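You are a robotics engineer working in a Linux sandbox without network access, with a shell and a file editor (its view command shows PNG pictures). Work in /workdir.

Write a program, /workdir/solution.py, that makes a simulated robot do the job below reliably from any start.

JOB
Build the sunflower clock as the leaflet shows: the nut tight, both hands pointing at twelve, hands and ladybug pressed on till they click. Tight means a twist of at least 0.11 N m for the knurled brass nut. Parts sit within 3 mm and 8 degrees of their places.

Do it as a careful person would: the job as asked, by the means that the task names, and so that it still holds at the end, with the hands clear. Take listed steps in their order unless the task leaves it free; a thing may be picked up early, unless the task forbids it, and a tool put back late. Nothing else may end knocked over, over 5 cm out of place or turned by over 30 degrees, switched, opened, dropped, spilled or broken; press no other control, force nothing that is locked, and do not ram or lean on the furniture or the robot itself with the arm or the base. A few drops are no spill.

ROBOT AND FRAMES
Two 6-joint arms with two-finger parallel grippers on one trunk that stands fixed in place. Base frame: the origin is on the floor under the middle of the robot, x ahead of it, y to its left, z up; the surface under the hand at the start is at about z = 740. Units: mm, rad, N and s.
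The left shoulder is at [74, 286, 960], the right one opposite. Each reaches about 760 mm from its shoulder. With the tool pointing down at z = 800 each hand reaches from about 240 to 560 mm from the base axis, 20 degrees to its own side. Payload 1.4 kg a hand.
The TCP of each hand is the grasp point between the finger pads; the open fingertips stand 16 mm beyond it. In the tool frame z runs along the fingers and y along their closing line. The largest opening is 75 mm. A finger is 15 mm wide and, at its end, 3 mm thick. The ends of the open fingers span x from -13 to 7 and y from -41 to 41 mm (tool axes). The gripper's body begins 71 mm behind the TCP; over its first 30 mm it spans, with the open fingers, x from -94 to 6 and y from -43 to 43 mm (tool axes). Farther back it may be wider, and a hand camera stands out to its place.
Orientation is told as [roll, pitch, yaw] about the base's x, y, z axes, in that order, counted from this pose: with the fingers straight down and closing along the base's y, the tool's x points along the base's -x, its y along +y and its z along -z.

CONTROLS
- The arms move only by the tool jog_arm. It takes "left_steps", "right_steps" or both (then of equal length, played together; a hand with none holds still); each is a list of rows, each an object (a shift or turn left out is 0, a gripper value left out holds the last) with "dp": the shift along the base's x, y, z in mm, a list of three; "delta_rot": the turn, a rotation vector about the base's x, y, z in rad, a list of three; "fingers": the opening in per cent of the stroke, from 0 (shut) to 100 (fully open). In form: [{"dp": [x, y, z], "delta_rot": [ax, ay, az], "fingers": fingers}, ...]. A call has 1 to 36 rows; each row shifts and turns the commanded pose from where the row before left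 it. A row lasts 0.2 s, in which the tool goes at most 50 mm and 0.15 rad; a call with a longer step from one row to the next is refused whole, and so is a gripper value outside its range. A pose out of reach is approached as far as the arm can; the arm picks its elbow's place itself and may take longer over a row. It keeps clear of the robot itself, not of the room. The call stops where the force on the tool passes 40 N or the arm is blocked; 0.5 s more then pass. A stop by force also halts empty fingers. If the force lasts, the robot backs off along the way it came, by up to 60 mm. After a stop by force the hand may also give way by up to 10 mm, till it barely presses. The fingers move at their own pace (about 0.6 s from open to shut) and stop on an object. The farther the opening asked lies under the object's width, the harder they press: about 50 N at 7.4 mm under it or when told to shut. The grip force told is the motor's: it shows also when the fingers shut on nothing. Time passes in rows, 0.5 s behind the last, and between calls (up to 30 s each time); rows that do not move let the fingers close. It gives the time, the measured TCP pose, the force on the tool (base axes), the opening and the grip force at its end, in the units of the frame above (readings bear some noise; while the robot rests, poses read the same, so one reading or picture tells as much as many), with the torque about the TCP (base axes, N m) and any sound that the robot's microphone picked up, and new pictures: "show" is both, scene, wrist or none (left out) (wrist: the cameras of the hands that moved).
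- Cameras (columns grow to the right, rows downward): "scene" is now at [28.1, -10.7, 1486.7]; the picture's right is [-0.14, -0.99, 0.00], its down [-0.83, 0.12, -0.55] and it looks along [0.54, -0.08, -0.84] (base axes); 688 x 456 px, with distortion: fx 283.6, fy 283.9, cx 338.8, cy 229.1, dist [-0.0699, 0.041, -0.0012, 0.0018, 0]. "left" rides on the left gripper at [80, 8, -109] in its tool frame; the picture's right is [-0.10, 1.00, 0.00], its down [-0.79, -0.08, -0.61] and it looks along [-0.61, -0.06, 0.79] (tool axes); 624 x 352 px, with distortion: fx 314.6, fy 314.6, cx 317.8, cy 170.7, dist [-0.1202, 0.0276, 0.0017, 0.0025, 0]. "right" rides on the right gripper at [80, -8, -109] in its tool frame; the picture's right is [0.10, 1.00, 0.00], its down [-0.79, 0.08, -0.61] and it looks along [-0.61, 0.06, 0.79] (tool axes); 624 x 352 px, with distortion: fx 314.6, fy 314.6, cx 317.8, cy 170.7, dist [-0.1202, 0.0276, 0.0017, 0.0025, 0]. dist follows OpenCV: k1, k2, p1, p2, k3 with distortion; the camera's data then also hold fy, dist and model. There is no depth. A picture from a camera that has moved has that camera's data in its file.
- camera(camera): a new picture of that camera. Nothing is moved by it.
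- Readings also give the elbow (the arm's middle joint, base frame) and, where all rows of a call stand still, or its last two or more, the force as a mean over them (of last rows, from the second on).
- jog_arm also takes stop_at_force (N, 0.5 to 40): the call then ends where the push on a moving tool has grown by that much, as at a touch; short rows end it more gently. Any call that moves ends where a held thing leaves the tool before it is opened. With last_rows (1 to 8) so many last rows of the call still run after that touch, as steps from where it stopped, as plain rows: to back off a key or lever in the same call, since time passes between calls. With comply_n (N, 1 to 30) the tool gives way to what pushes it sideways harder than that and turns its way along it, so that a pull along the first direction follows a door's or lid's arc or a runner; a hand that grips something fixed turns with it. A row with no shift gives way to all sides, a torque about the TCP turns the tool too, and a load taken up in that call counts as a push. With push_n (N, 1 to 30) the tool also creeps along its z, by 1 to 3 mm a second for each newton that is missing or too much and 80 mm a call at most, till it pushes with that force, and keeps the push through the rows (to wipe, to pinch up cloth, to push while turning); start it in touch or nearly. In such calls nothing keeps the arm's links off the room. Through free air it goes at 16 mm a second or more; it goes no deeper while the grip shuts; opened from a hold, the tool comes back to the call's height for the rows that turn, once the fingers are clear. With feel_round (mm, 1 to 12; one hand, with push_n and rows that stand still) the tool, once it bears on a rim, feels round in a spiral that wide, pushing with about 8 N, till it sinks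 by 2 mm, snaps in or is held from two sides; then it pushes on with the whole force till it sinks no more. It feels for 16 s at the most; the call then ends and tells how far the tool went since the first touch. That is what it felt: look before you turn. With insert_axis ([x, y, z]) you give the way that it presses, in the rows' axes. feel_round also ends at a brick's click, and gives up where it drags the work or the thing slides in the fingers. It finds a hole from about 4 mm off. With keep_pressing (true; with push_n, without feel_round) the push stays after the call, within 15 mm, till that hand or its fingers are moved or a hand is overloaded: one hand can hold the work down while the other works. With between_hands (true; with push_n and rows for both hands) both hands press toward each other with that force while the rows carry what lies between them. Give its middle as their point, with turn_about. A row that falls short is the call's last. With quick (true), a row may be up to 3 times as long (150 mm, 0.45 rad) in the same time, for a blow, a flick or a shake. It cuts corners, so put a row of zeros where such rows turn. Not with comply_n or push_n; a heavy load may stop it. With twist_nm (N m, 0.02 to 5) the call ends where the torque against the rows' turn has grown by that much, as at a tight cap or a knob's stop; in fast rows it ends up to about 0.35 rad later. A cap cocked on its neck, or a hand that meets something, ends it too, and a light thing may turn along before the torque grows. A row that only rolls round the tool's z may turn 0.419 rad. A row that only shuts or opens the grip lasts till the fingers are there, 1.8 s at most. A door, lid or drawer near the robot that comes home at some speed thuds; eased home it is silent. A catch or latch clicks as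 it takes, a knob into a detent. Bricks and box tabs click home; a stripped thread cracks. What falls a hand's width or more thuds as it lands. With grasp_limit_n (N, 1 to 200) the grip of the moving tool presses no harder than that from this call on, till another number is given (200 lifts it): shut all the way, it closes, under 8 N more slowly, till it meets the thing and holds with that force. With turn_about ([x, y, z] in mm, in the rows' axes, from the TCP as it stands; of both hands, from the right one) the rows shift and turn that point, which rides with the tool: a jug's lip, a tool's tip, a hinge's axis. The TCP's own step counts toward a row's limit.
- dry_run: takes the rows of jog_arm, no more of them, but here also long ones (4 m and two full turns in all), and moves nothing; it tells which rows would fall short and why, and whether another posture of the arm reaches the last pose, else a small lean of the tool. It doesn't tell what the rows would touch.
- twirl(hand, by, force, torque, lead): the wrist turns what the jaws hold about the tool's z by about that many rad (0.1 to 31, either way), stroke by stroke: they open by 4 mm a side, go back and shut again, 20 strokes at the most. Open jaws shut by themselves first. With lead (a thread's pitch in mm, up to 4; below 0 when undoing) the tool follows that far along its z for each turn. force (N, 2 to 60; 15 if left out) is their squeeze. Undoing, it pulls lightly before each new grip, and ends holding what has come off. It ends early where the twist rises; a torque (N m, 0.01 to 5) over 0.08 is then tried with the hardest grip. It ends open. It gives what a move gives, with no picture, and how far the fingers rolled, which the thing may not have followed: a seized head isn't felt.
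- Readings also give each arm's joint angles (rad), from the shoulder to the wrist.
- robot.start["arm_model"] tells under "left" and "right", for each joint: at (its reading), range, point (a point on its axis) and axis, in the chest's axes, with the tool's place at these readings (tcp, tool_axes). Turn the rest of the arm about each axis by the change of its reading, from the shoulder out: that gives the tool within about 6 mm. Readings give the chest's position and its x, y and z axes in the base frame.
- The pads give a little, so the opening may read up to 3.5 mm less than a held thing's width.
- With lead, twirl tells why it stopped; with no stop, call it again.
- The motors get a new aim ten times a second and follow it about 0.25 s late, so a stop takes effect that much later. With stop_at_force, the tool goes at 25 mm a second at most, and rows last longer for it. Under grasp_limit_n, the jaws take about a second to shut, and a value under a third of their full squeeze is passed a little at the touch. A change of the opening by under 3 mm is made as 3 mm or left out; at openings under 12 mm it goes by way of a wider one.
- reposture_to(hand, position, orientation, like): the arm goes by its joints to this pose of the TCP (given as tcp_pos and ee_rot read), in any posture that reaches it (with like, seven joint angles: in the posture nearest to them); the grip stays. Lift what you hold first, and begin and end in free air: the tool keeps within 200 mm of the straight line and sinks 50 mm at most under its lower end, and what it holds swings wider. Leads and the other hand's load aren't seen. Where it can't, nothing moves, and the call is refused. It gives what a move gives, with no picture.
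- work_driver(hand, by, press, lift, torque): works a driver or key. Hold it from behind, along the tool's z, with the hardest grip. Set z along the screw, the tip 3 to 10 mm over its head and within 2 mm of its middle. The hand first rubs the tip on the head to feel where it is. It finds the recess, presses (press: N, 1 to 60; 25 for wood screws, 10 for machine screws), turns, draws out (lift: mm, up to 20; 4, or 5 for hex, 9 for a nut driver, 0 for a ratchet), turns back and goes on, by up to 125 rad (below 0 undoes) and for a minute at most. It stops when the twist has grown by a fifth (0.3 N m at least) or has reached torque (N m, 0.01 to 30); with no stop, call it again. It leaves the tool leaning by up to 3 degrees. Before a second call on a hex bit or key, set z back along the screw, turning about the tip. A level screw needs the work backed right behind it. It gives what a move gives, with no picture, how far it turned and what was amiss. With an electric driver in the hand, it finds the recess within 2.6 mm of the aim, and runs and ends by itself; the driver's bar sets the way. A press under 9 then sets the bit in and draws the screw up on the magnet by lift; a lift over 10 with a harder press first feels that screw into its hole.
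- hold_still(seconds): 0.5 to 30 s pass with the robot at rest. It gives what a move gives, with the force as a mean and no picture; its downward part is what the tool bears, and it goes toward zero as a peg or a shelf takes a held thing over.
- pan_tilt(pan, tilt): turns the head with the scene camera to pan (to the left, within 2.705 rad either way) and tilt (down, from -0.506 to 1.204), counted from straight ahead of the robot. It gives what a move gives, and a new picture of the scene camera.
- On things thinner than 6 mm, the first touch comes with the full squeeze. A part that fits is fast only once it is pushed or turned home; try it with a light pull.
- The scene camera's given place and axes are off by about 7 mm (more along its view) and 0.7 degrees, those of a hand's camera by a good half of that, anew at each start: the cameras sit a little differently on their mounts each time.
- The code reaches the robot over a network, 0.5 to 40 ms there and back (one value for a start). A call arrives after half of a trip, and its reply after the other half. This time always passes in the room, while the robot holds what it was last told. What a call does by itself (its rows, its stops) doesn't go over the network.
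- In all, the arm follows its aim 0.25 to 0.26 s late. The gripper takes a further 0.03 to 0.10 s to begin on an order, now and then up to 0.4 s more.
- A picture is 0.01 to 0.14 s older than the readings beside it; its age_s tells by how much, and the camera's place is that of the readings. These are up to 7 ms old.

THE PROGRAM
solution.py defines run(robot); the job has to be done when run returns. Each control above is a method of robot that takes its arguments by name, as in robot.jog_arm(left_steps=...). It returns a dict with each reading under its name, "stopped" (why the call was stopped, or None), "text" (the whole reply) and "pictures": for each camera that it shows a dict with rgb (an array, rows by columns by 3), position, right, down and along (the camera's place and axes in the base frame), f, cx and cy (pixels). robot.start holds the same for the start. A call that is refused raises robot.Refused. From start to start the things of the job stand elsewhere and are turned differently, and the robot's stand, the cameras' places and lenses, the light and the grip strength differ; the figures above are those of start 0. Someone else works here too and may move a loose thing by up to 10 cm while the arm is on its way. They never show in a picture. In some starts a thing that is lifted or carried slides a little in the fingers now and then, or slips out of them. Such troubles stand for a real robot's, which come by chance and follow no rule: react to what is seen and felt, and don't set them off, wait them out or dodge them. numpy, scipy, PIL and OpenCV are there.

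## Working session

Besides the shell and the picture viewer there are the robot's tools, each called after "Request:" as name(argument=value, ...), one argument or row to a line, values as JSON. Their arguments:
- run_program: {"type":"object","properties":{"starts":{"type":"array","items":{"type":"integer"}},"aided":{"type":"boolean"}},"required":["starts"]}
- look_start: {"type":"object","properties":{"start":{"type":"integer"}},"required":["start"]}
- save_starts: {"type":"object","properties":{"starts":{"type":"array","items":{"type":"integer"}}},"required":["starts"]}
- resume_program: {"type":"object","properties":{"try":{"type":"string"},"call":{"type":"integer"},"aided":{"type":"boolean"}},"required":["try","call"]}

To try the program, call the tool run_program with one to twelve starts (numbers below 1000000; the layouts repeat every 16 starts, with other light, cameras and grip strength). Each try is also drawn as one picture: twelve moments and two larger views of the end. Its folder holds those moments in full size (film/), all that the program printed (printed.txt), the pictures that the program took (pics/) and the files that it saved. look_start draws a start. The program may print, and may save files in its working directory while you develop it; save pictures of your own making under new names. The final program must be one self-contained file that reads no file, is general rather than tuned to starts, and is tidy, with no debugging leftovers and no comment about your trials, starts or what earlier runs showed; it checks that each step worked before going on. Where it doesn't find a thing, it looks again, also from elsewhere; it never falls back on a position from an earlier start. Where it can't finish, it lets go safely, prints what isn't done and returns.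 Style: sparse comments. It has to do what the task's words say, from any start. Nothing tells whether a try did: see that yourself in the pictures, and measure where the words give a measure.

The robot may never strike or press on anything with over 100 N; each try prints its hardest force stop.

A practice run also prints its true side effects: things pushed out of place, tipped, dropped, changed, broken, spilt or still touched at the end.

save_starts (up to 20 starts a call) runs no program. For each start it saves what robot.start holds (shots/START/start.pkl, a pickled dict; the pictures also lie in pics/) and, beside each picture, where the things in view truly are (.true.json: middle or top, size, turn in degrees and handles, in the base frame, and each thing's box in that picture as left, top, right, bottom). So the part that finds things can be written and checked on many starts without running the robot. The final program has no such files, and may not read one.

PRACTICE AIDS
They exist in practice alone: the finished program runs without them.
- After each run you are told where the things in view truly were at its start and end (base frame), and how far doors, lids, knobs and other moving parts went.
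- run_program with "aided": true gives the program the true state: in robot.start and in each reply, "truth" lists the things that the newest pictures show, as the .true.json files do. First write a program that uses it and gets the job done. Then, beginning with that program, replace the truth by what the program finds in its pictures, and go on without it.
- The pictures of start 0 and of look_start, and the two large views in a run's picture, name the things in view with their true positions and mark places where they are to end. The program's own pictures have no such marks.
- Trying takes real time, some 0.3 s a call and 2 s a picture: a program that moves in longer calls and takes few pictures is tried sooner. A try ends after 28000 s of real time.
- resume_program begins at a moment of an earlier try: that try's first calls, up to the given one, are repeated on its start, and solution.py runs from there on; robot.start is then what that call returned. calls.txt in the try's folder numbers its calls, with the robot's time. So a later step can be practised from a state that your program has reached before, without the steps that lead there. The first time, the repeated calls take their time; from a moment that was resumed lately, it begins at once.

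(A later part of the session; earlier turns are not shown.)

```bash
cd /workdir && cat src/40_kin.py src/45_arm.py
```

```text
# ---------------------------------------------------------------- the arms

JOINTS = [0, 1, 3, 4, 5, 6]
STIFFNESS = np.array([80.0, 80.0, 80.0, 10.0, 10.0, 10.0])


def about(axis, a):
    c, s = math.cos(a), math.sin(a)
    return np.array([[[1, 0, 0], [0, c, -s], [0, s, c]], [[c, 0, s], [0, 1, 0], [-s, 0, c]],
                     [[c, -s, 0], [s, c, 0], [0, 0, 1]]][axis])


class Chain:
    """Kinematics in closed form: a turret, three parallel pitch joints, a yaw joint and a roll joint."""

    def __init__(self, model, chest):
        # The left arm counts its turret, yaw and roll the other way round.
        sign, middle = np.array([1, 0, 0, 0, 1, 1]) * (model["axis"][0][2] - 1) + 1, np.eye(6)[4] * math.pi / 2
        q, *stops = (np.c_[model["at"], model["range"]][JOINTS].T - middle) * sign + middle
        self.low, self.high = np.sort(stops, axis=0)
        P, roll = np.array(model["point"])[JOINTS] + chest, unit(np.array(model["axis"][-1]))
        self.base = P[0] * [1, 1, 0]
        wrist = P[5] + roll * (roll @ (P[4] - P[5]))
        plane = (np.vstack([P[1:4], wrist]) - self.base) @ about(2, q[0])
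        spots = plane[:, 2] + 1j * plane[:, 0]
        self.shoulder = spots[0]
        self.links = np.diff(spots) * np.exp(-1j * np.cumsum(q[1:4]))
        self.tool = np.eye(4)
        axes = Rotation.from_matrix(np.array(model["tool_axes"]).T).as_matrix()
        self.tool = inv(self.fk(q)) @ pose(np.array(model["tcp"]) + chest, axes)
        self.flange = inv(self.tool)

    def fk(self, q):
        w = self.shoulder + self.links @ np.exp(1j * np.cumsum(q[1:4]))
        turret = about(2, q[0])
        R = turret @ about(1, q[1] + q[2] + q[3]) @ about(0, q[4] - math.pi / 2) @ about(2, q[5])
        return pose(self.base + turret @ [w.imag, 0, w.real], R) @ self.tool

    def ik(self, T):
        """The joints for T; beyond reach, those of the stretched arm."""
        W = T @ self.flange
        x, y, z = W[:3, 3] - self.base
        turret = math.atan2(y, x)
        R = about(2, -turret) @ W[:3, :3]
        pitch = math.atan2(R[0, 2], R[2, 2]) % (2 * math.pi)
        upper, fore, hand = self.links
        d = z + 1j * math.hypot(x, y) - self.shoulder - hand * cmath.exp(1j * pitch)
        cosine = (abs(d) ** 2 - abs(upper) ** 2 - abs(fore) ** 2) / (2 * abs(upper) * abs(fore))
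        elbow = math.acos(min(1.0, max(-1.0, cosine))) - cmath.phase(fore / upper)
        lift = cmath.phase(d / (upper + fore * cmath.exp(1j * elbow)))
        yaw = math.pi / 2 - math.asin(min(1.0, max(-1.0, R[1, 2])))
        return np.array([turret, lift, elbow, pitch - lift - elbow, yaw, math.atan2(R[1, 0], R[1, 1])])

    def flex(self, q, force):
        """How far the motors' aim must lead for the tool to push with this force."""
        p = self.fk(q)[:3, 3]
        return np.array([(self.fk(q + d)[:3, 3] - p) @ force for d in np.eye(6) * 1e-3]) / STIFFNESS

    def slack(self, q):
        """How far q is from the joints' stops and from the stretched arm."""
        return min((q - self.low).min(), (self.high - q).min(), (q[2] - 0.45) / 3)


LEVER = np.array([420.0, 420.0, 300.0, 240.0, 170.0, 60.0])
WRIST = np.array([0, 0, 0, 1, 1, 1])


class Trouble(Exception):
    """A step went wrong and has to be begun anew."""


def tool_pose(reply, side):
    return pose(reply[side + "_tcp_pos"], Rotation.from_euler("xyz", reply[side + "_ee_rot"]).as_matrix() @ DOWN)


def stance(p, yaw, pitch=0.0):
    return pose(p, about(2, yaw) @ about(1, pitch) @ DOWN)


class Arm:
    """Poses are true ones; q is what the motors read, and lead how far their aim runs ahead of that."""

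    def __init__(self, robot, side):
        self.robot, self.side = robot, side
        self.chain = Chain(robot.start["arm_model"][side], np.array(robot.start["chest position"]))
        self.offset, self.lead, self.way = np.zeros(6), np.zeros(6), np.zeros(6)
        self.friction = np.array([4.0, 13.0, 5.0, 3.5, 4.0, 4.0]) * 1e-3
        self.play, self.lag, self.pushing, self.heard = 0.003, 0.0, 0.0, ""
        self.parked = self.calibrated = False
        self.q = self.chain.ik(tool_pose(robot.start, side))
        self.take(robot.start)
        self.mount = self.find_mount(robot.start["pictures"][side])

    def find_mount(self, pic):
        view = View(pic)
        given = inv(view.T) @ tool_pose(self.reply, self.side)
        hand = [(gripper(self.side, round(self.width, 1)), HERE)]
        found = fit(view, hand, given, [6, 4, 6, 0.005, 0.005, 0.005], reaches=(30, 25, 15, 10, 8, 5, 3, 2))
        return inv(found.T if found.good(0.4, 60) else given)

    def take(self, reply):
        q = self.chain.ik(tool_pose(reply, self.side))
        self.lag = float(np.clip(self.lag + (q[0] - self.q[0]) / self.play, -1, 1))
        self.reply, self.q, self.width = reply, q, reply[self.side + "_width"]
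        self.heard += str(reply.get("heard", ""))

    @property
    def joints(self):
        return self.q + self.offset - np.eye(6)[0] * self.play * self.lag

    @property
    def T(self):
        return self.chain.fk(self.joints)

    def bearing(self, p):
        return math.atan2(p[1] - self.chain.base[1], p[0] - self.chain.base[0])

    def points(self, opening):
        return gripper_points(self.side, float(min(75, math.ceil(opening))))

    def slack(self, T, opening=40):
        """How freely the arm takes the pose T; below zero it can't, or meets the plate that it stands on."""
        q = self.chain.ik(T) - self.offset
        slack = self.chain.slack(q)
        if slack > 0 and T[0, 3] < 345:
            P = np.vstack([apply(U, self.points(opening)) for U in (T, self.chain.fk(q))])
            if ((P[:, 0] < 168) & (P[:, 2] < 854) & (np.abs(P[:, 1]) < 490)).any():
                return -1.0
        return slack

    def view(self):
        view = View(self.reply["pictures"][self.side], self.T @ self.mount)
        view.hand = [(gripper(self.side, round(self.width, 1)), inv(self.mount))]
        return view

    def jog(self, rows, show=False, **options):
        self.parked = False
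        self.take(self.robot.jog_arm(**{self.side + "_steps": rows}, show="wrist" if show else "none", **options))
        why = self.reply["stopped"] or next((key for key in self.reply if "out of reach" in key), None)
        if why:
            self.lead, self.way, self.pushing = np.zeros(6), np.zeros(6), 0.0
        return why

    def grip(self, opening, show=False):
        self.jog([{"fingers": min(100.0, opening / 0.75)}] + [{}] * show, show)

    def follow(self, path, opening=None, show=False, free=True, push=0.0, **options):
        """Runs through true joint angles, a row each, leading every joint by its friction and the push down.

        Gives why it was stopped; in free air a stop is trouble."""
        q0, way0 = self.q, self.way
        steps = np.diff(np.vstack([self.joints, path]), axis=0)
        aim = self.chain.fk(q0 + self.lead)
        rows, way, lag, pushes = [], np.zeros(6), self.lag, np.broadcast_to(push, len(path))
        total = np.abs(steps.sum(0)) * LEVER
        for k, goal in enumerate(path):
            ahead = steps[k:k + 3].sum(0)
            way = np.where((np.abs(ahead) * LEVER > 0.3) | ((way == 0) & (total > 0.15)), np.sign(ahead), way)
            lag = way[0] or lag
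            wanted = goal - self.offset + np.eye(6)[0] * self.play * lag
            lead = way * self.friction + (self.chain.flex(goal, -UP * pushes[k]) if pushes[k] else 0)
            T = self.chain.fk(np.clip(wanted + lead, self.chain.low, self.chain.high))
            n = math.ceil(max(norm(T[:3, 3] - aim[:3, 3]) / 49, norm(rotvec(T[:3, :3] @ aim[:3, :3].T)) / 0.148, 1))
            for left in range(n, 0, -1):
                dp = ((T[:3, 3] - aim[:3, 3]) / left).round(1)
                turn = (rotvec(T[:3, :3] @ aim[:3, :3].T) / left).round(4)
                aim = pose(aim[:3, 3] + dp, rot(turn) @ aim[:3, :3])
                rows.append({"dp": dp.tolist(), "delta_rot": turn.tolist()})
        if opening is not None:
            rows[0]["fingers"] = min(100.0, opening / 0.75)
        rows += [{}] * show
        for k in range(0, len(rows), 36):
            why = self.jog(rows[k:k + 36], show and k + 36 >= len(rows), **options)
            if why and free:
                raise Trouble("the %s arm was stopped: %s" % (self.side, why))
            if why:
                return why
        self.lead = self.chain.ik(aim) - self.q
        moved = (self.q - q0) * way > 0.002
        if free and not self.pushing:
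            clear = moved & (way * way0 < 0) & ((self.q - q0) * way > 2 * self.friction)
            self.friction += 0.15 * clear * np.clip((wanted - self.q) * way, -0.01, 0.01)
            self.friction = np.clip(self.friction, 0.001, 0.06)
        if free:
            most = 1.5 * self.friction + 0.003
            self.lead = np.where(moved, way * self.friction, np.clip(self.lead, -most, most))
        self.way, self.pushing = np.where(moved, way, 0), pushes[-1]
        return None

    def straight(self, A, B, step=25.0):
        shift, turn = B[:3, 3] - A[:3, 3], rotvec(B[:3, :3] @ A[:3, :3].T)
        n = math.ceil(max(norm(shift) / step, norm(turn) / 0.1))
        return [self.chain.ik(pose(A[:3, 3] + shift * s, rot(turn * s) @ A[:3, :3])) for s in np.arange(1, n + 1) / max(n, 1)]

    def arc(self, A, B):
        """From A to B by way of the joints, without sinking under the straight line."""
        a, b = self.chain.ik(A), self.chain.ik(B)
        n = math.ceil(max(np.abs(b - a).max() / 0.135, abs(b[0] - a[0] - b[5] + a[5]) / 0.135,
                          (np.abs(b - a) * LEVER)[[0, 2]].max() / 42, norm(B[:3, 3] - A[:3, 3]) / 42, 1))
        path = []
        for s in np.arange(1, n + 1) / n:
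            q = a + (b - a) * s
            P = self.chain.fk(q)
            P[2, 3] = A[2, 3] + (B[2, 3] - A[2, 3]) * s
            level = self.chain.ik(P)
            path.append(level if self.chain.slack(level - self.offset) > 0 else q)
        return path

    def glide(self, path, **options):
        """Follows a path and eases into its end."""
        path = [self.joints] + path
        return self.follow(path[1:-1] + [0.3 * path[max(-2, -len(path))] + 0.7 * path[-1], path[-1]], **options)

    def line(self, T, step=25.0, **options):
        return self.glide(self.straight(self.T, T, step), **options)

    def trimmed(self, H, goal):
        """Joints that bring what is held at H to the goal's place and heading, with the turret and elbow at rest."""
        def miss(q):
            E = inv(goal) @ self.chain.fk(q) @ H
            return np.r_[E[:3, 3], heading(E)]

        q, moves = self.joints, np.eye(6)[[1, 3, 4, 5]]
        for _ in range(3):
            J = np.array([miss(q + 1e-4 * d) - miss(q) for d in moves]).T / 1e-4
            q = q - np.linalg.solve(J, miss(q)) @ moves
        return q

    def set_wrist(self, q, within):
        for _ in range(3):
            error = (q - self.joints) * WRIST
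            if np.abs(error * LEVER).max() < within:
                return
            error *= np.abs(error * LEVER) > within / 2
            self.follow([self.joints + error * 0.7, self.joints + error])

    def bear(self, T, force, rows=4, **options):
        """Stays at the pose T, in touch, and changes the push down."""
        pushes = np.r_[np.linspace(self.pushing, force, rows + 1)[1:], force]
        return self.follow([self.chain.ik(T)] * len(pushes), free=False, push=pushes, **options)
```

```bash
cd /workdir && cat src/50_bench.py src/60_plan.py; cat dev/h.py
```

```text
# ---------------------------------------------------------------- what lies where

BENCH = (190, 800, -740, 700)
TURNS = {"movement": ANY[::3], "orange petal": ENDS, "yellow petal": ENDS, "leaf": ENDS, "rack": ENDS}


class Thing:
    def __init__(self, kind, T, racked=False):
        self.kind, self.T, self.racked = kind, T, racked

    @property
    def shape(self):
        return SHAPES[self.kind]

    @property
    def middle(self):
        return apply(self.T, self.shape.middle)


def stand_off(T, distance=75.0):
    return T @ pose((-0.15 * distance, 0, -distance))


class Bench:
    """The table as far as it is known, and the moves that serve to know it."""

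    def __init__(self, robot):
        self.robot = robot
        self.arms = [Arm(robot, "right"), Arm(robot, "left")]
        self.clock = self.rack = self.held = self.H = None
        self.built = [(SHAPES["back"], HERE)]
        self.open = {kind: list(seats) for kind, seats in SEATS.items()}
        self.loose, self.fixtures, self.ground = [], {}, None
        self.skew = np.zeros(3)

    def obstacles(self, without=None):
        things = [(s, self.clock @ T) for s, T in self.built] if self.clock is not None else []
        things += [(SHAPES["rack"], self.rack)] if self.rack is not None else []
        return things + list(self.fixtures.items()) + [(t.shape, t.T) for t in self.loose if t is not without]

    def travel(self, arm, T, opening=None, show=False):
        """To the pose T, as low as clears everything."""
        for other in self.arms:
            if other is not arm:
                self.park(other)
        self.cross(arm, T, opening, show)

    def cross(self, arm, T, opening=None, show=False):
        points = arm.points(max(arm.width, opening or 0))
        if self.held:
            points = np.vstack([points, apply(self.H, self.held.shape.points[::3])])
        A, things = arm.T, self.obstacles(self.held)

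        def clear(q):
            U = arm.chain.fk(q)
            P = apply(U, points)
            return P[:, 2].min() > TABLE + 12 and arm.slack(U, arm.width) > -1 and gap(P, things) > 11

        for z in np.r_[np.arange(min(A[2, 3], T[2, 3]), 900, 10), 900]:
            a, b = raised(A, max(0, z - A[2, 3])), raised(T, max(0, z - T[2, 3]))
            over = [arm.chain.ik(a)] + arm.arc(a, b)
            if all(clear(p + (q - p) * s) for p, q in zip(over, over[1:]) for s in (0, 0.33, 0.67)):
                break
        rise = arm.straight(A, a, 30)
        if rise and opening is not None:
            arm.follow(rise)
            rise = []
        arm.glide(rise + over[1:] + arm.straight(b, T, 30), opening=opening, show=show)

    def park(self, arm):
        if not arm.parked:
            turn = -1.25 * SIDE[arm.side]
            self.cross(arm, stance(arm.chain.base + [240 * math.cos(turn), 240 * math.sin(turn), 950], turn))
            arm.parked = True

    def on_rack(self):
        return [(SHAPES["rack"], HERE)] + [(t.shape, ON_RACK[t.kind]) for t in self.loose if t.racked]

    def set_rack(self, T):
        self.rack = T
        for thing in self.loose:
            if thing.racked:
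                thing.T = T @ ON_RACK[thing.kind]

    def is_built(self, kind, T):
        middle = apply(inv(self.clock) @ T, SHAPES[kind].middle)
        return any(s is SHAPES[kind] and norm((apply(U, s.middle) - middle)[:2]) < 25 for s, U in self.built)

    def survey(self):
        """Finds the clock and the loose parts from above, with the arms out of the way."""
        for arm in self.arms:
            self.park(arm)
        if self.ground is None:
            self.loose = [Thing(kind, HERE, True) for kind in ON_RACK]
        wanted = {kind: len(seats) for kind, seats in self.open.items() if kind not in ON_RACK}
        found, clock, rack = [], None, None
        for pan in (0.0, -0.45, 0.45):
            view = View(self.robot.pan_tilt(pan=pan, tilt=1.05)["pictures"]["scene"])
            view.T[:3, 3] += self.skew
            for T in spot(view, self.built, TABLE, BENCH, least=0.5):
                if self.clock is not None and norm((self.clock - T)[:2, 3]) < 15:
                    view.T[:2, 3] += (self.clock - T)[:2, 3]
                    T = self.clock
                self.clock = clock = T if clock is None else clock
            if clock is None:
                continue
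            if rack is None:
                rack = next(iter(spot(view, self.on_rack(), TABLE, BENCH, least=0.6)), None)
            if LEAFLET not in self.fixtures and (foot := find_leaflet(view)) is not None:
                self.fixtures[LEAFLET] = foot
            for kind, n in wanted.items():
                z = next((t.T[2, 3] for t in self.loose if t.kind == kind), TABLE + DIAL_STAND * (kind == "dial"))
                for T in spot(view, [(SHAPES[kind], HERE)], z, BENCH, n + 2, least=0.6) if n else ():
                    thing = Thing(kind, T)
                    if wanted[kind] and not self.is_built(kind, T) and all(norm(t.middle - thing.middle) > 22 for t in found):
                        found.append(thing)
                        wanted[kind] -= 1
            if not any(wanted.values()) and (rack is not None or self.rack is not None):
                break
        if clock is None:
            raise Trouble("the clock's back is not to be seen")
        if rack is None and self.rack is None:
            raise Trouble("the rack is not to be seen")
        self.loose = found + [t for t in self.loose if t.kind in ON_RACK]
        self.set_rack(self.rack if rack is None else rack)
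        if self.ground is None:
            self.ground = np.vstack([apply(T, s.corners)[:, :2] for s, T in self.obstacles() if s is not LEAFLET])
            self.fixtures.update({STAND: levelled(t.T, TABLE) for t in found if t.kind == "dial"})
        log("survey", wanted, [(t.kind[:3], t.T[:2, 3].round()) for t in found if t.kind in ("ladybug", "dial")])  #D

    def eyeing(self, arm, target, yaw, pitch, distance):
        """The tool's pose that has target in the clear part of its picture."""
        T = stance((0, 0, 0), arm.bearing(target) + yaw, pitch)
        T[:3, 3] = target - T[:3, :3] @ (np.array([-0.49, 0, 0.87]) * distance + arm.mount[:3, 3])
        return T

    def calibrate(self, arm):
        """Learns how far each joint is off its reading, from several views of the clock."""
        first = not any(a.calibrated for a in self.arms)
        start, seen = self.clock, []
        sigma = np.r_[[0.03] * 6, (10, 10, 0.1) if first else (2, 2, 0.01)]

        def misfit(x):
            clock = inv(levelled(start, TABLE) @ flat(x[6], x[7], 0, x[8]))
            each = [untwist(clock @ arm.chain.fk(q + x[:6]) @ T) / [1.5, 1.5, 0.8, 0.004, 0.004, 0.004] for q, T in seen]
            return np.r_[np.concatenate(each), x / sigma]

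        for yaw, pitch in ((-0.9, -0.2), (0, -0.55), (0, 0.1), (0.9, -0.2)):
            poses = (self.eyeing(arm, levelled(self.clock, TABLE)[:3, 3], yaw * -SIDE[arm.side] * k, pitch - more, d)
                     for k, more, d in ((1, 0, 255), (0.8, 0.2, 280), (0.7, 0.4, 310), (0.6, 0.55, 350), (0.5, 0.7, 380)))
            T = next((T for T in poses if arm.slack(T, 75) > 0.02 and T[2, 3] > 835), None)
            if T is None:
                continue
            self.travel(arm, T, show=True)
            view = arm.view()
            found = self.clock_in(view, [20, 20, 20, 0.1, 0.1, 0.1], (30, 20, 14, 10, 8, 5, 3, 2, 2))
            if found is not None:
                seen.append((arm.joints - arm.offset, arm.mount @ inv(view.T) @ found))
                x = least_squares(misfit, np.zeros(9), x_scale=sigma).x
                log(" cal", untwist(inv(self.clock) @ found) * DEG, x * 1e3)  #D
                arm.offset, self.clock = x[:6], levelled(start, TABLE) @ flat(x[6], x[7], 0, x[8])
        if len(seen) < 2:
            raise Trouble("the %s hand's camera doesn't find the clock" % arm.side)
        arm.calibrated = True
        shift = (self.clock - start)[:3, 3] * [1, 1, 0]
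        if first and norm(shift) < 30:
            self.skew = shift
            for T in [t.T for t in self.loose] + list(self.fixtures.values()) + [self.rack]:
                T[:3, 3] += shift

    def clock_in(self, view, sigma, reaches, others=()):
        found = refine(view, self.built, self.clock, sigma, others, reaches)
        if not found.good(0.5, 40):
            for T in spot(view, self.built, TABLE, around(self.clock, 130), least=0.4):
                again = refine(view, self.built, T, np.maximum(sigma, [8, 8, 3, 0, 0, 0.1]), others, (20, 14, 8, 5, 3, 2, 2))
                found = max(found, again, key=lambda f: f.share)
        log("   clock %.2f %d" % (found.share, found.count), untwist(inv(self.clock) @ found.T) * DEG)  #D
        return found.T if found.good(0.36, 30) else None

    def pin_down(self, view, thing, T, turns=(0,), reaches=(10, 7, 5, 3, 2, 2)):
        """The best fit of a thing near the pose T."""
        mid, others = pose(thing.shape.middle), [(s, U) for s, U in self.obstacles(thing) if norm((U - T)[:2, 3]) < 220]
        sigma = [6, 6, 0.5 if thing.shape.radius < 20 or thing.racked else 2, 0.01, 0.01, 0.2]
        if lean(T) > 0.06:
            sigma = [4, 4, 3, 0.1, 0.1, 0.15]
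        fits = [refine(view, [(thing.shape, HERE)], T @ mid @ flat(0, 0, 0, a) @ inv(mid), sigma, others, reaches) for a in turns]
        found = max(fits, key=lambda f: f.share)
        if thing.kind == "dial":
            found.T, lead = dial_heading(view, found.T)
            found.share *= lead > 0.04
            log("   dial lead %.2f" % lead)  #D
        log("   %s %s %d" % (thing.kind, " ".join("%.2f" % f.share for f in fits), found.count), untwist(inv(T) @ found.T) * DEG)  #D
        return found

    def rescan(self, view, target):
        """Brings the things near the target up to date; tells whether the target was among them."""
        box, seen = around(pose(target.middle), 115), False
        if target.racked:
            for T in spot(view, self.on_rack(), TABLE, around(self.rack, 130), least=0.4):
                mid = pose(SHAPES["rack"].middle)
                fits = [refine(view, self.on_rack(), T @ mid @ flat(0, 0, 0, a) @ inv(mid), [6, 6, 2, 0.01, 0.01, 0.2],
                               reaches=(14, 10, 7, 5, 3, 2, 2)) for a in ENDS]
                found = max(fits, key=lambda f: f.share)
                log("   rack", [round(f.share, 2) for f in fits], untwist(inv(self.rack) @ found.T) * DEG)  #D
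                if found.good(0.4, 60):
                    self.set_rack(found.T)
        for kind in SEATS:
            mine = [t for t in self.loose if t.kind == kind and not t.racked and norm(t.middle - target.middle) < 200]
            if not mine or (kind == "dial" and mine[0] is not target):
                continue
            z = TABLE + DIAL_STAND * (kind == "dial" and mine[0].T[2, 3] > TABLE + 12)
            poses = [T for T in spot(view, [(SHAPES[kind], HERE)], z, box, len(mine) + 1) if not self.is_built(kind, T)]
            cost = np.array([[norm(apply(T, t.shape.middle) - t.middle) for T in poses] for t in mine])
            for i, j in zip(*linear_sum_assignment(np.sqrt(cost))):
                thing = mine[i]
                if cost[i, j] < (150 if thing is target else 25):
                    found = self.pin_down(view, thing, poses[j], TURNS.get(kind, (0,)) if thing is target else (0,))
                    if found.good(0.45, 12):
                        thing.T, seen = found.T, seen or thing is target
        if not seen:
            found = self.pin_down(view, target, target.T, TURNS.get(target.kind, (0,)))
            seen = found.good(0.55, 15)
            target.T = found.T if seen else target.T
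        return seen


# ---------------------------------------------------------------- choosing a way

PITCHES = (0.0, -0.2, -0.35, -0.5, -0.63, -0.75, 0.25)


@functools.lru_cache(maxsize=None)
def hold(kind, pitch, yaw):
    """The tool's pose in the frame of the part that it takes."""
    x, z = HOLDS[kind][:2]
    R = stance((0, 0, 0), yaw, pitch)[:3, :3]
    anchor = 4 if pitch < 0 else -2 if pitch > 0 else 0
    return pose(np.array([x, 0, z + 3 * abs(math.sin(pitch))]) - R @ [anchor, 0, TIP], R)


class Planner(Bench):
    def rate(self, kind, T, way, things, lift=50):
        """How well a way (arm, pitch, yaw) serves for the part at the pose T; None if it doesn't."""
        arm, pitch, yaw = way
        U, opening = T @ hold(kind, pitch, yaw), HOLDS[kind][2] + 8
        slack = arm.slack(U, opening + 8)
        if slack > 0.012:
            slack = min(slack, arm.slack(raised(U, lift)), arm.slack(stand_off(U), opening + 8))
        if slack <= 0.012:
            return None
        points = arm.points(opening)
        if apply(U, points[-18:])[:, 2].min() < TABLE + 8:
            return None
        room = min(gap(apply(V, points), things) for V in (U, stand_off(U, 20)))
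        if room < 0.5:
            return None
        return 5 * min(slack, 0.1) + 0.04 * min(room, 6) - 0.7 * abs(pitch) - 0.1 * abs(math.sin(yaw)) * (kind in SNAPS)

    def ways(self, kind):
        return list(itertools.product(self.arms, PITCHES, HOLDS[kind][3]))

    def takes(self, thing, T, ways=None):
        things = [(s, U) for s, U in self.obstacles(thing) if norm((U - T)[:2, 3]) < s.radius + 200]
        rated = ((way, self.rate(thing.kind, T, way, things)) for way in ways or self.ways(thing.kind))
        return {way: score for way, score in rated if score is not None}

    def puts(self, kind, seat):
        if kind == "nut":
            spans = {(arm, pitch): np.ptp(self.stroke(arm, pitch)) for arm in self.arms for pitch in PITCHES}
            return {way: 0.2 * spans[way[:2]] - abs(way[1]) for way in self.ways(kind) if spans[way[:2]] > 0.5}
        things, lift = self.obstacles(), LEDGES[kind][0] - seat[2, 3] + 25
        rated = ((way, self.rate(kind, self.clock @ seat, way, things, lift)) for way in self.ways(kind))
        return {way: score for way, score in rated if score is not None}

    def stroke(self, arm, pitch):
        """The widest span of headings through which the arm can turn the nut."""
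        seat, G = levelled(self.clock, TABLE) @ SEATS["nut"][0], hold("nut", pitch, 0)
        yaws = arm.bearing(seat[:3, 3]) + np.arange(-2.2, 2.21, 0.1)
        free = [min(arm.slack(flat(*seat[:3, 3], a) @ raised(G, h)) for h in (0, 35)) > 0.035 for a in yaws]
        spans = [[a for a, _ in group] for ok, group in itertools.groupby(zip(yaws, free), lambda pair: pair[1]) if ok]
        widest = max(spans, key=len, default=[0])
        return widest[0], widest[-1]

    def places(self, thing):
        """Points of the table that have room for the thing's middle, the nearest to the clock first."""
        x, y = np.meshgrid(np.arange(250, 620, 20.0), np.arange(-560, 500, 20.0))
        P, size = np.c_[x.ravel(), y.ravel()], thing.shape.bound
        walls = ConvexHull(self.ground).equations
        P = P[(P @ walls[:, :2].T + walls[:, 2]).max(1) < -size]
        taken = self.obstacles(thing) + [(SHAPES[k], self.clock @ s) for k in self.open for s in self.open[k]]
        room = np.full(len(P), 99.0)
        for shape, T in taken:
            for block in shape.blocks:
                walls = ConvexHull(apply(T, block)[:, :2]).equations
                room = np.minimum(room, (P @ walls[:, :2].T + walls[:, 2]).max(1))
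        order = np.argsort(np.hypot(*(P - [380, self.clock[1, 3]]).T) - 4 * np.minimum(room, size + 30))
        return [P[k] for k in order if room[k] > size + 8]

    def relay(self, thing, takes, puts):
        """A way and a pose on the table to bring the thing to, from where one of the puts can take it."""
        best, first = None, None
        for n, place in enumerate(self.places(thing)):
            if first is not None and n > first + 6:
                break
            for yaw in ANY:
                T = flat(*place, TABLE, yaw) @ pose(-thing.shape.middle * [1, 1, 0])
                there = self.takes(thing, T, sorted(takes, key=takes.get)[-6:])
                onward = self.takes(thing, T, sorted(puts, key=puts.get)[-6:]) if there else None
                if onward:
                    way = max(there, key=lambda w: there[w] + takes[w])
                    score = there[way] + takes[way] + max(onward[w] + puts[w] for w in onward) - 0.01 * n
                    first = n if first is None else first
                    if best is None or score > best[0]:
                        best = score, way, T
        return best and best[1:]

    def plan(self, kind):
        """The next move for this kind: the thing, the way to take it, and a seat or a pose on the table."""
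        things, seats = [t for t in self.loose if t.kind == kind], self.open[kind]
        if not things:
            raise Trouble("no %s is to be seen" % kind)
        takes, puts = [self.takes(t, t.T) for t in things], [self.puts(kind, s) for s in seats]
        direct = [[max(((a[w] + b[w], w) for w in a if w in b), key=lambda pair: pair[0], default=(-9, None))
                   for b in puts] for a in takes]
        worth = np.array([[max(score, -1.5) if a else -3 for score, _ in row] for row, a in zip(direct, takes)])
        worth[:, [not b for b in puts]] -= 10

        def urge(pair):
            i, j = pair
            way = direct[i][j][1] or max(takes[i], key=takes[i].get, default=None)
            return worth[i, j] + (way is not None and (way[0].side == "left") * 4 + 2 * (not way[0].parked))

        i, j = max(zip(*linear_sum_assignment(-worth)), key=urge)
        if not puts[j]:
            raise Trouble("no arm reaches the seat of a %s" % kind)
        if direct[i][j][1]:
            return things[i], direct[i][j][1], seats[j], None
        way, T = takes[i] and self.relay(things[i], takes[i], puts[j]) or (None, None)
        return things[i], way, None, T


import sys,time,pickle,os;sys.path.insert(0,'/workdir/dev');import rec
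np.set_printoptions(precision=1,suppress=True,linewidth=200)
DEG=np.array([1,1,1,57.3,57.3,57.3]);REC=None
def log(*a):
    if REC is not None: print('[%d]'%REC.n,*a,file=REC.txt,flush=True)
    elif os.environ.get('V'): print(*a)
def truth(reply):
    out=[]
    for t in reply.get('truth',[]):
        n=t['name'];c=t['centre'];y=math.radians(t['yaw'])
        k=[k for k in ('back','movement','orange petal','yellow petal','leaf','dial') if k in n][0]
        if k=='back': T=flat(c[0],c[1],740,y+math.pi/2)@flat(48.5,0,0)
        elif k in('movement','dial'): T=flat(c[0],c[1],740+24*(k=='dial'),y+math.pi/2)
        else: T=flat(c[0],c[1],740,y)@flat(-24 if k=='leaf' else -21.5,0,0)
        out.append((k,T))
    return out
NAMED={**SHAPES,'nuttop':NUT_TOP,'stand':STAND,'leaflet':LEAFLET}
class Pk(pickle.Pickler):
    def persistent_id(s,o):
        if isinstance(o,Shape): return ('shape',[k for k,v in NAMED.items() if v is o][0])
        if isinstance(o,rec.Rec): return ('robot',)
        if isinstance(o,type) and o.__name__ in('Job','Planner','Arm','Chain','Thing'): return ('class',o.__name__)
        if isinstance(o,dict) and 'pictures' in o: return ('reply',)
class Un(pickle.Unpickler):
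    def persistent_load(s,p): return NAMED[p[1]] if p[0]=='shape' else REC if p[0]=='robot' else globals()[p[1]] if p[0]=='class' else None
def snapshot(job):
    if REC is None: return
    import io;b=io.BytesIO();Pk(b).dump(job);REC.note('job',b.getvalue())
def restore(folder,n):
    import io;return Un(io.BytesIO([o for k,t,name,kw,o in rec.load(folder) if name=='note' and k==n][-1])).load()
if 'run' in globals():
  _run=run
  def run(robot):
    global REC
    REC=rec.Rec(robot);REC.txt=open('log.txt','w');t0=time.time()
    try:
        if os.path.exists('/workdir/dev/resume.txt') and robot.start['t']>0:
            folder,n=open('/workdir/dev/resume.txt').read().split();job=restore(folder,int(n));REC.n=int(n)
            for a in job.arms: a.reply=robot.start
            job.work()
        else: _run(REC)
    finally: print('real %.0f s, %d calls'%(time.time()-t0,REC.n))
```

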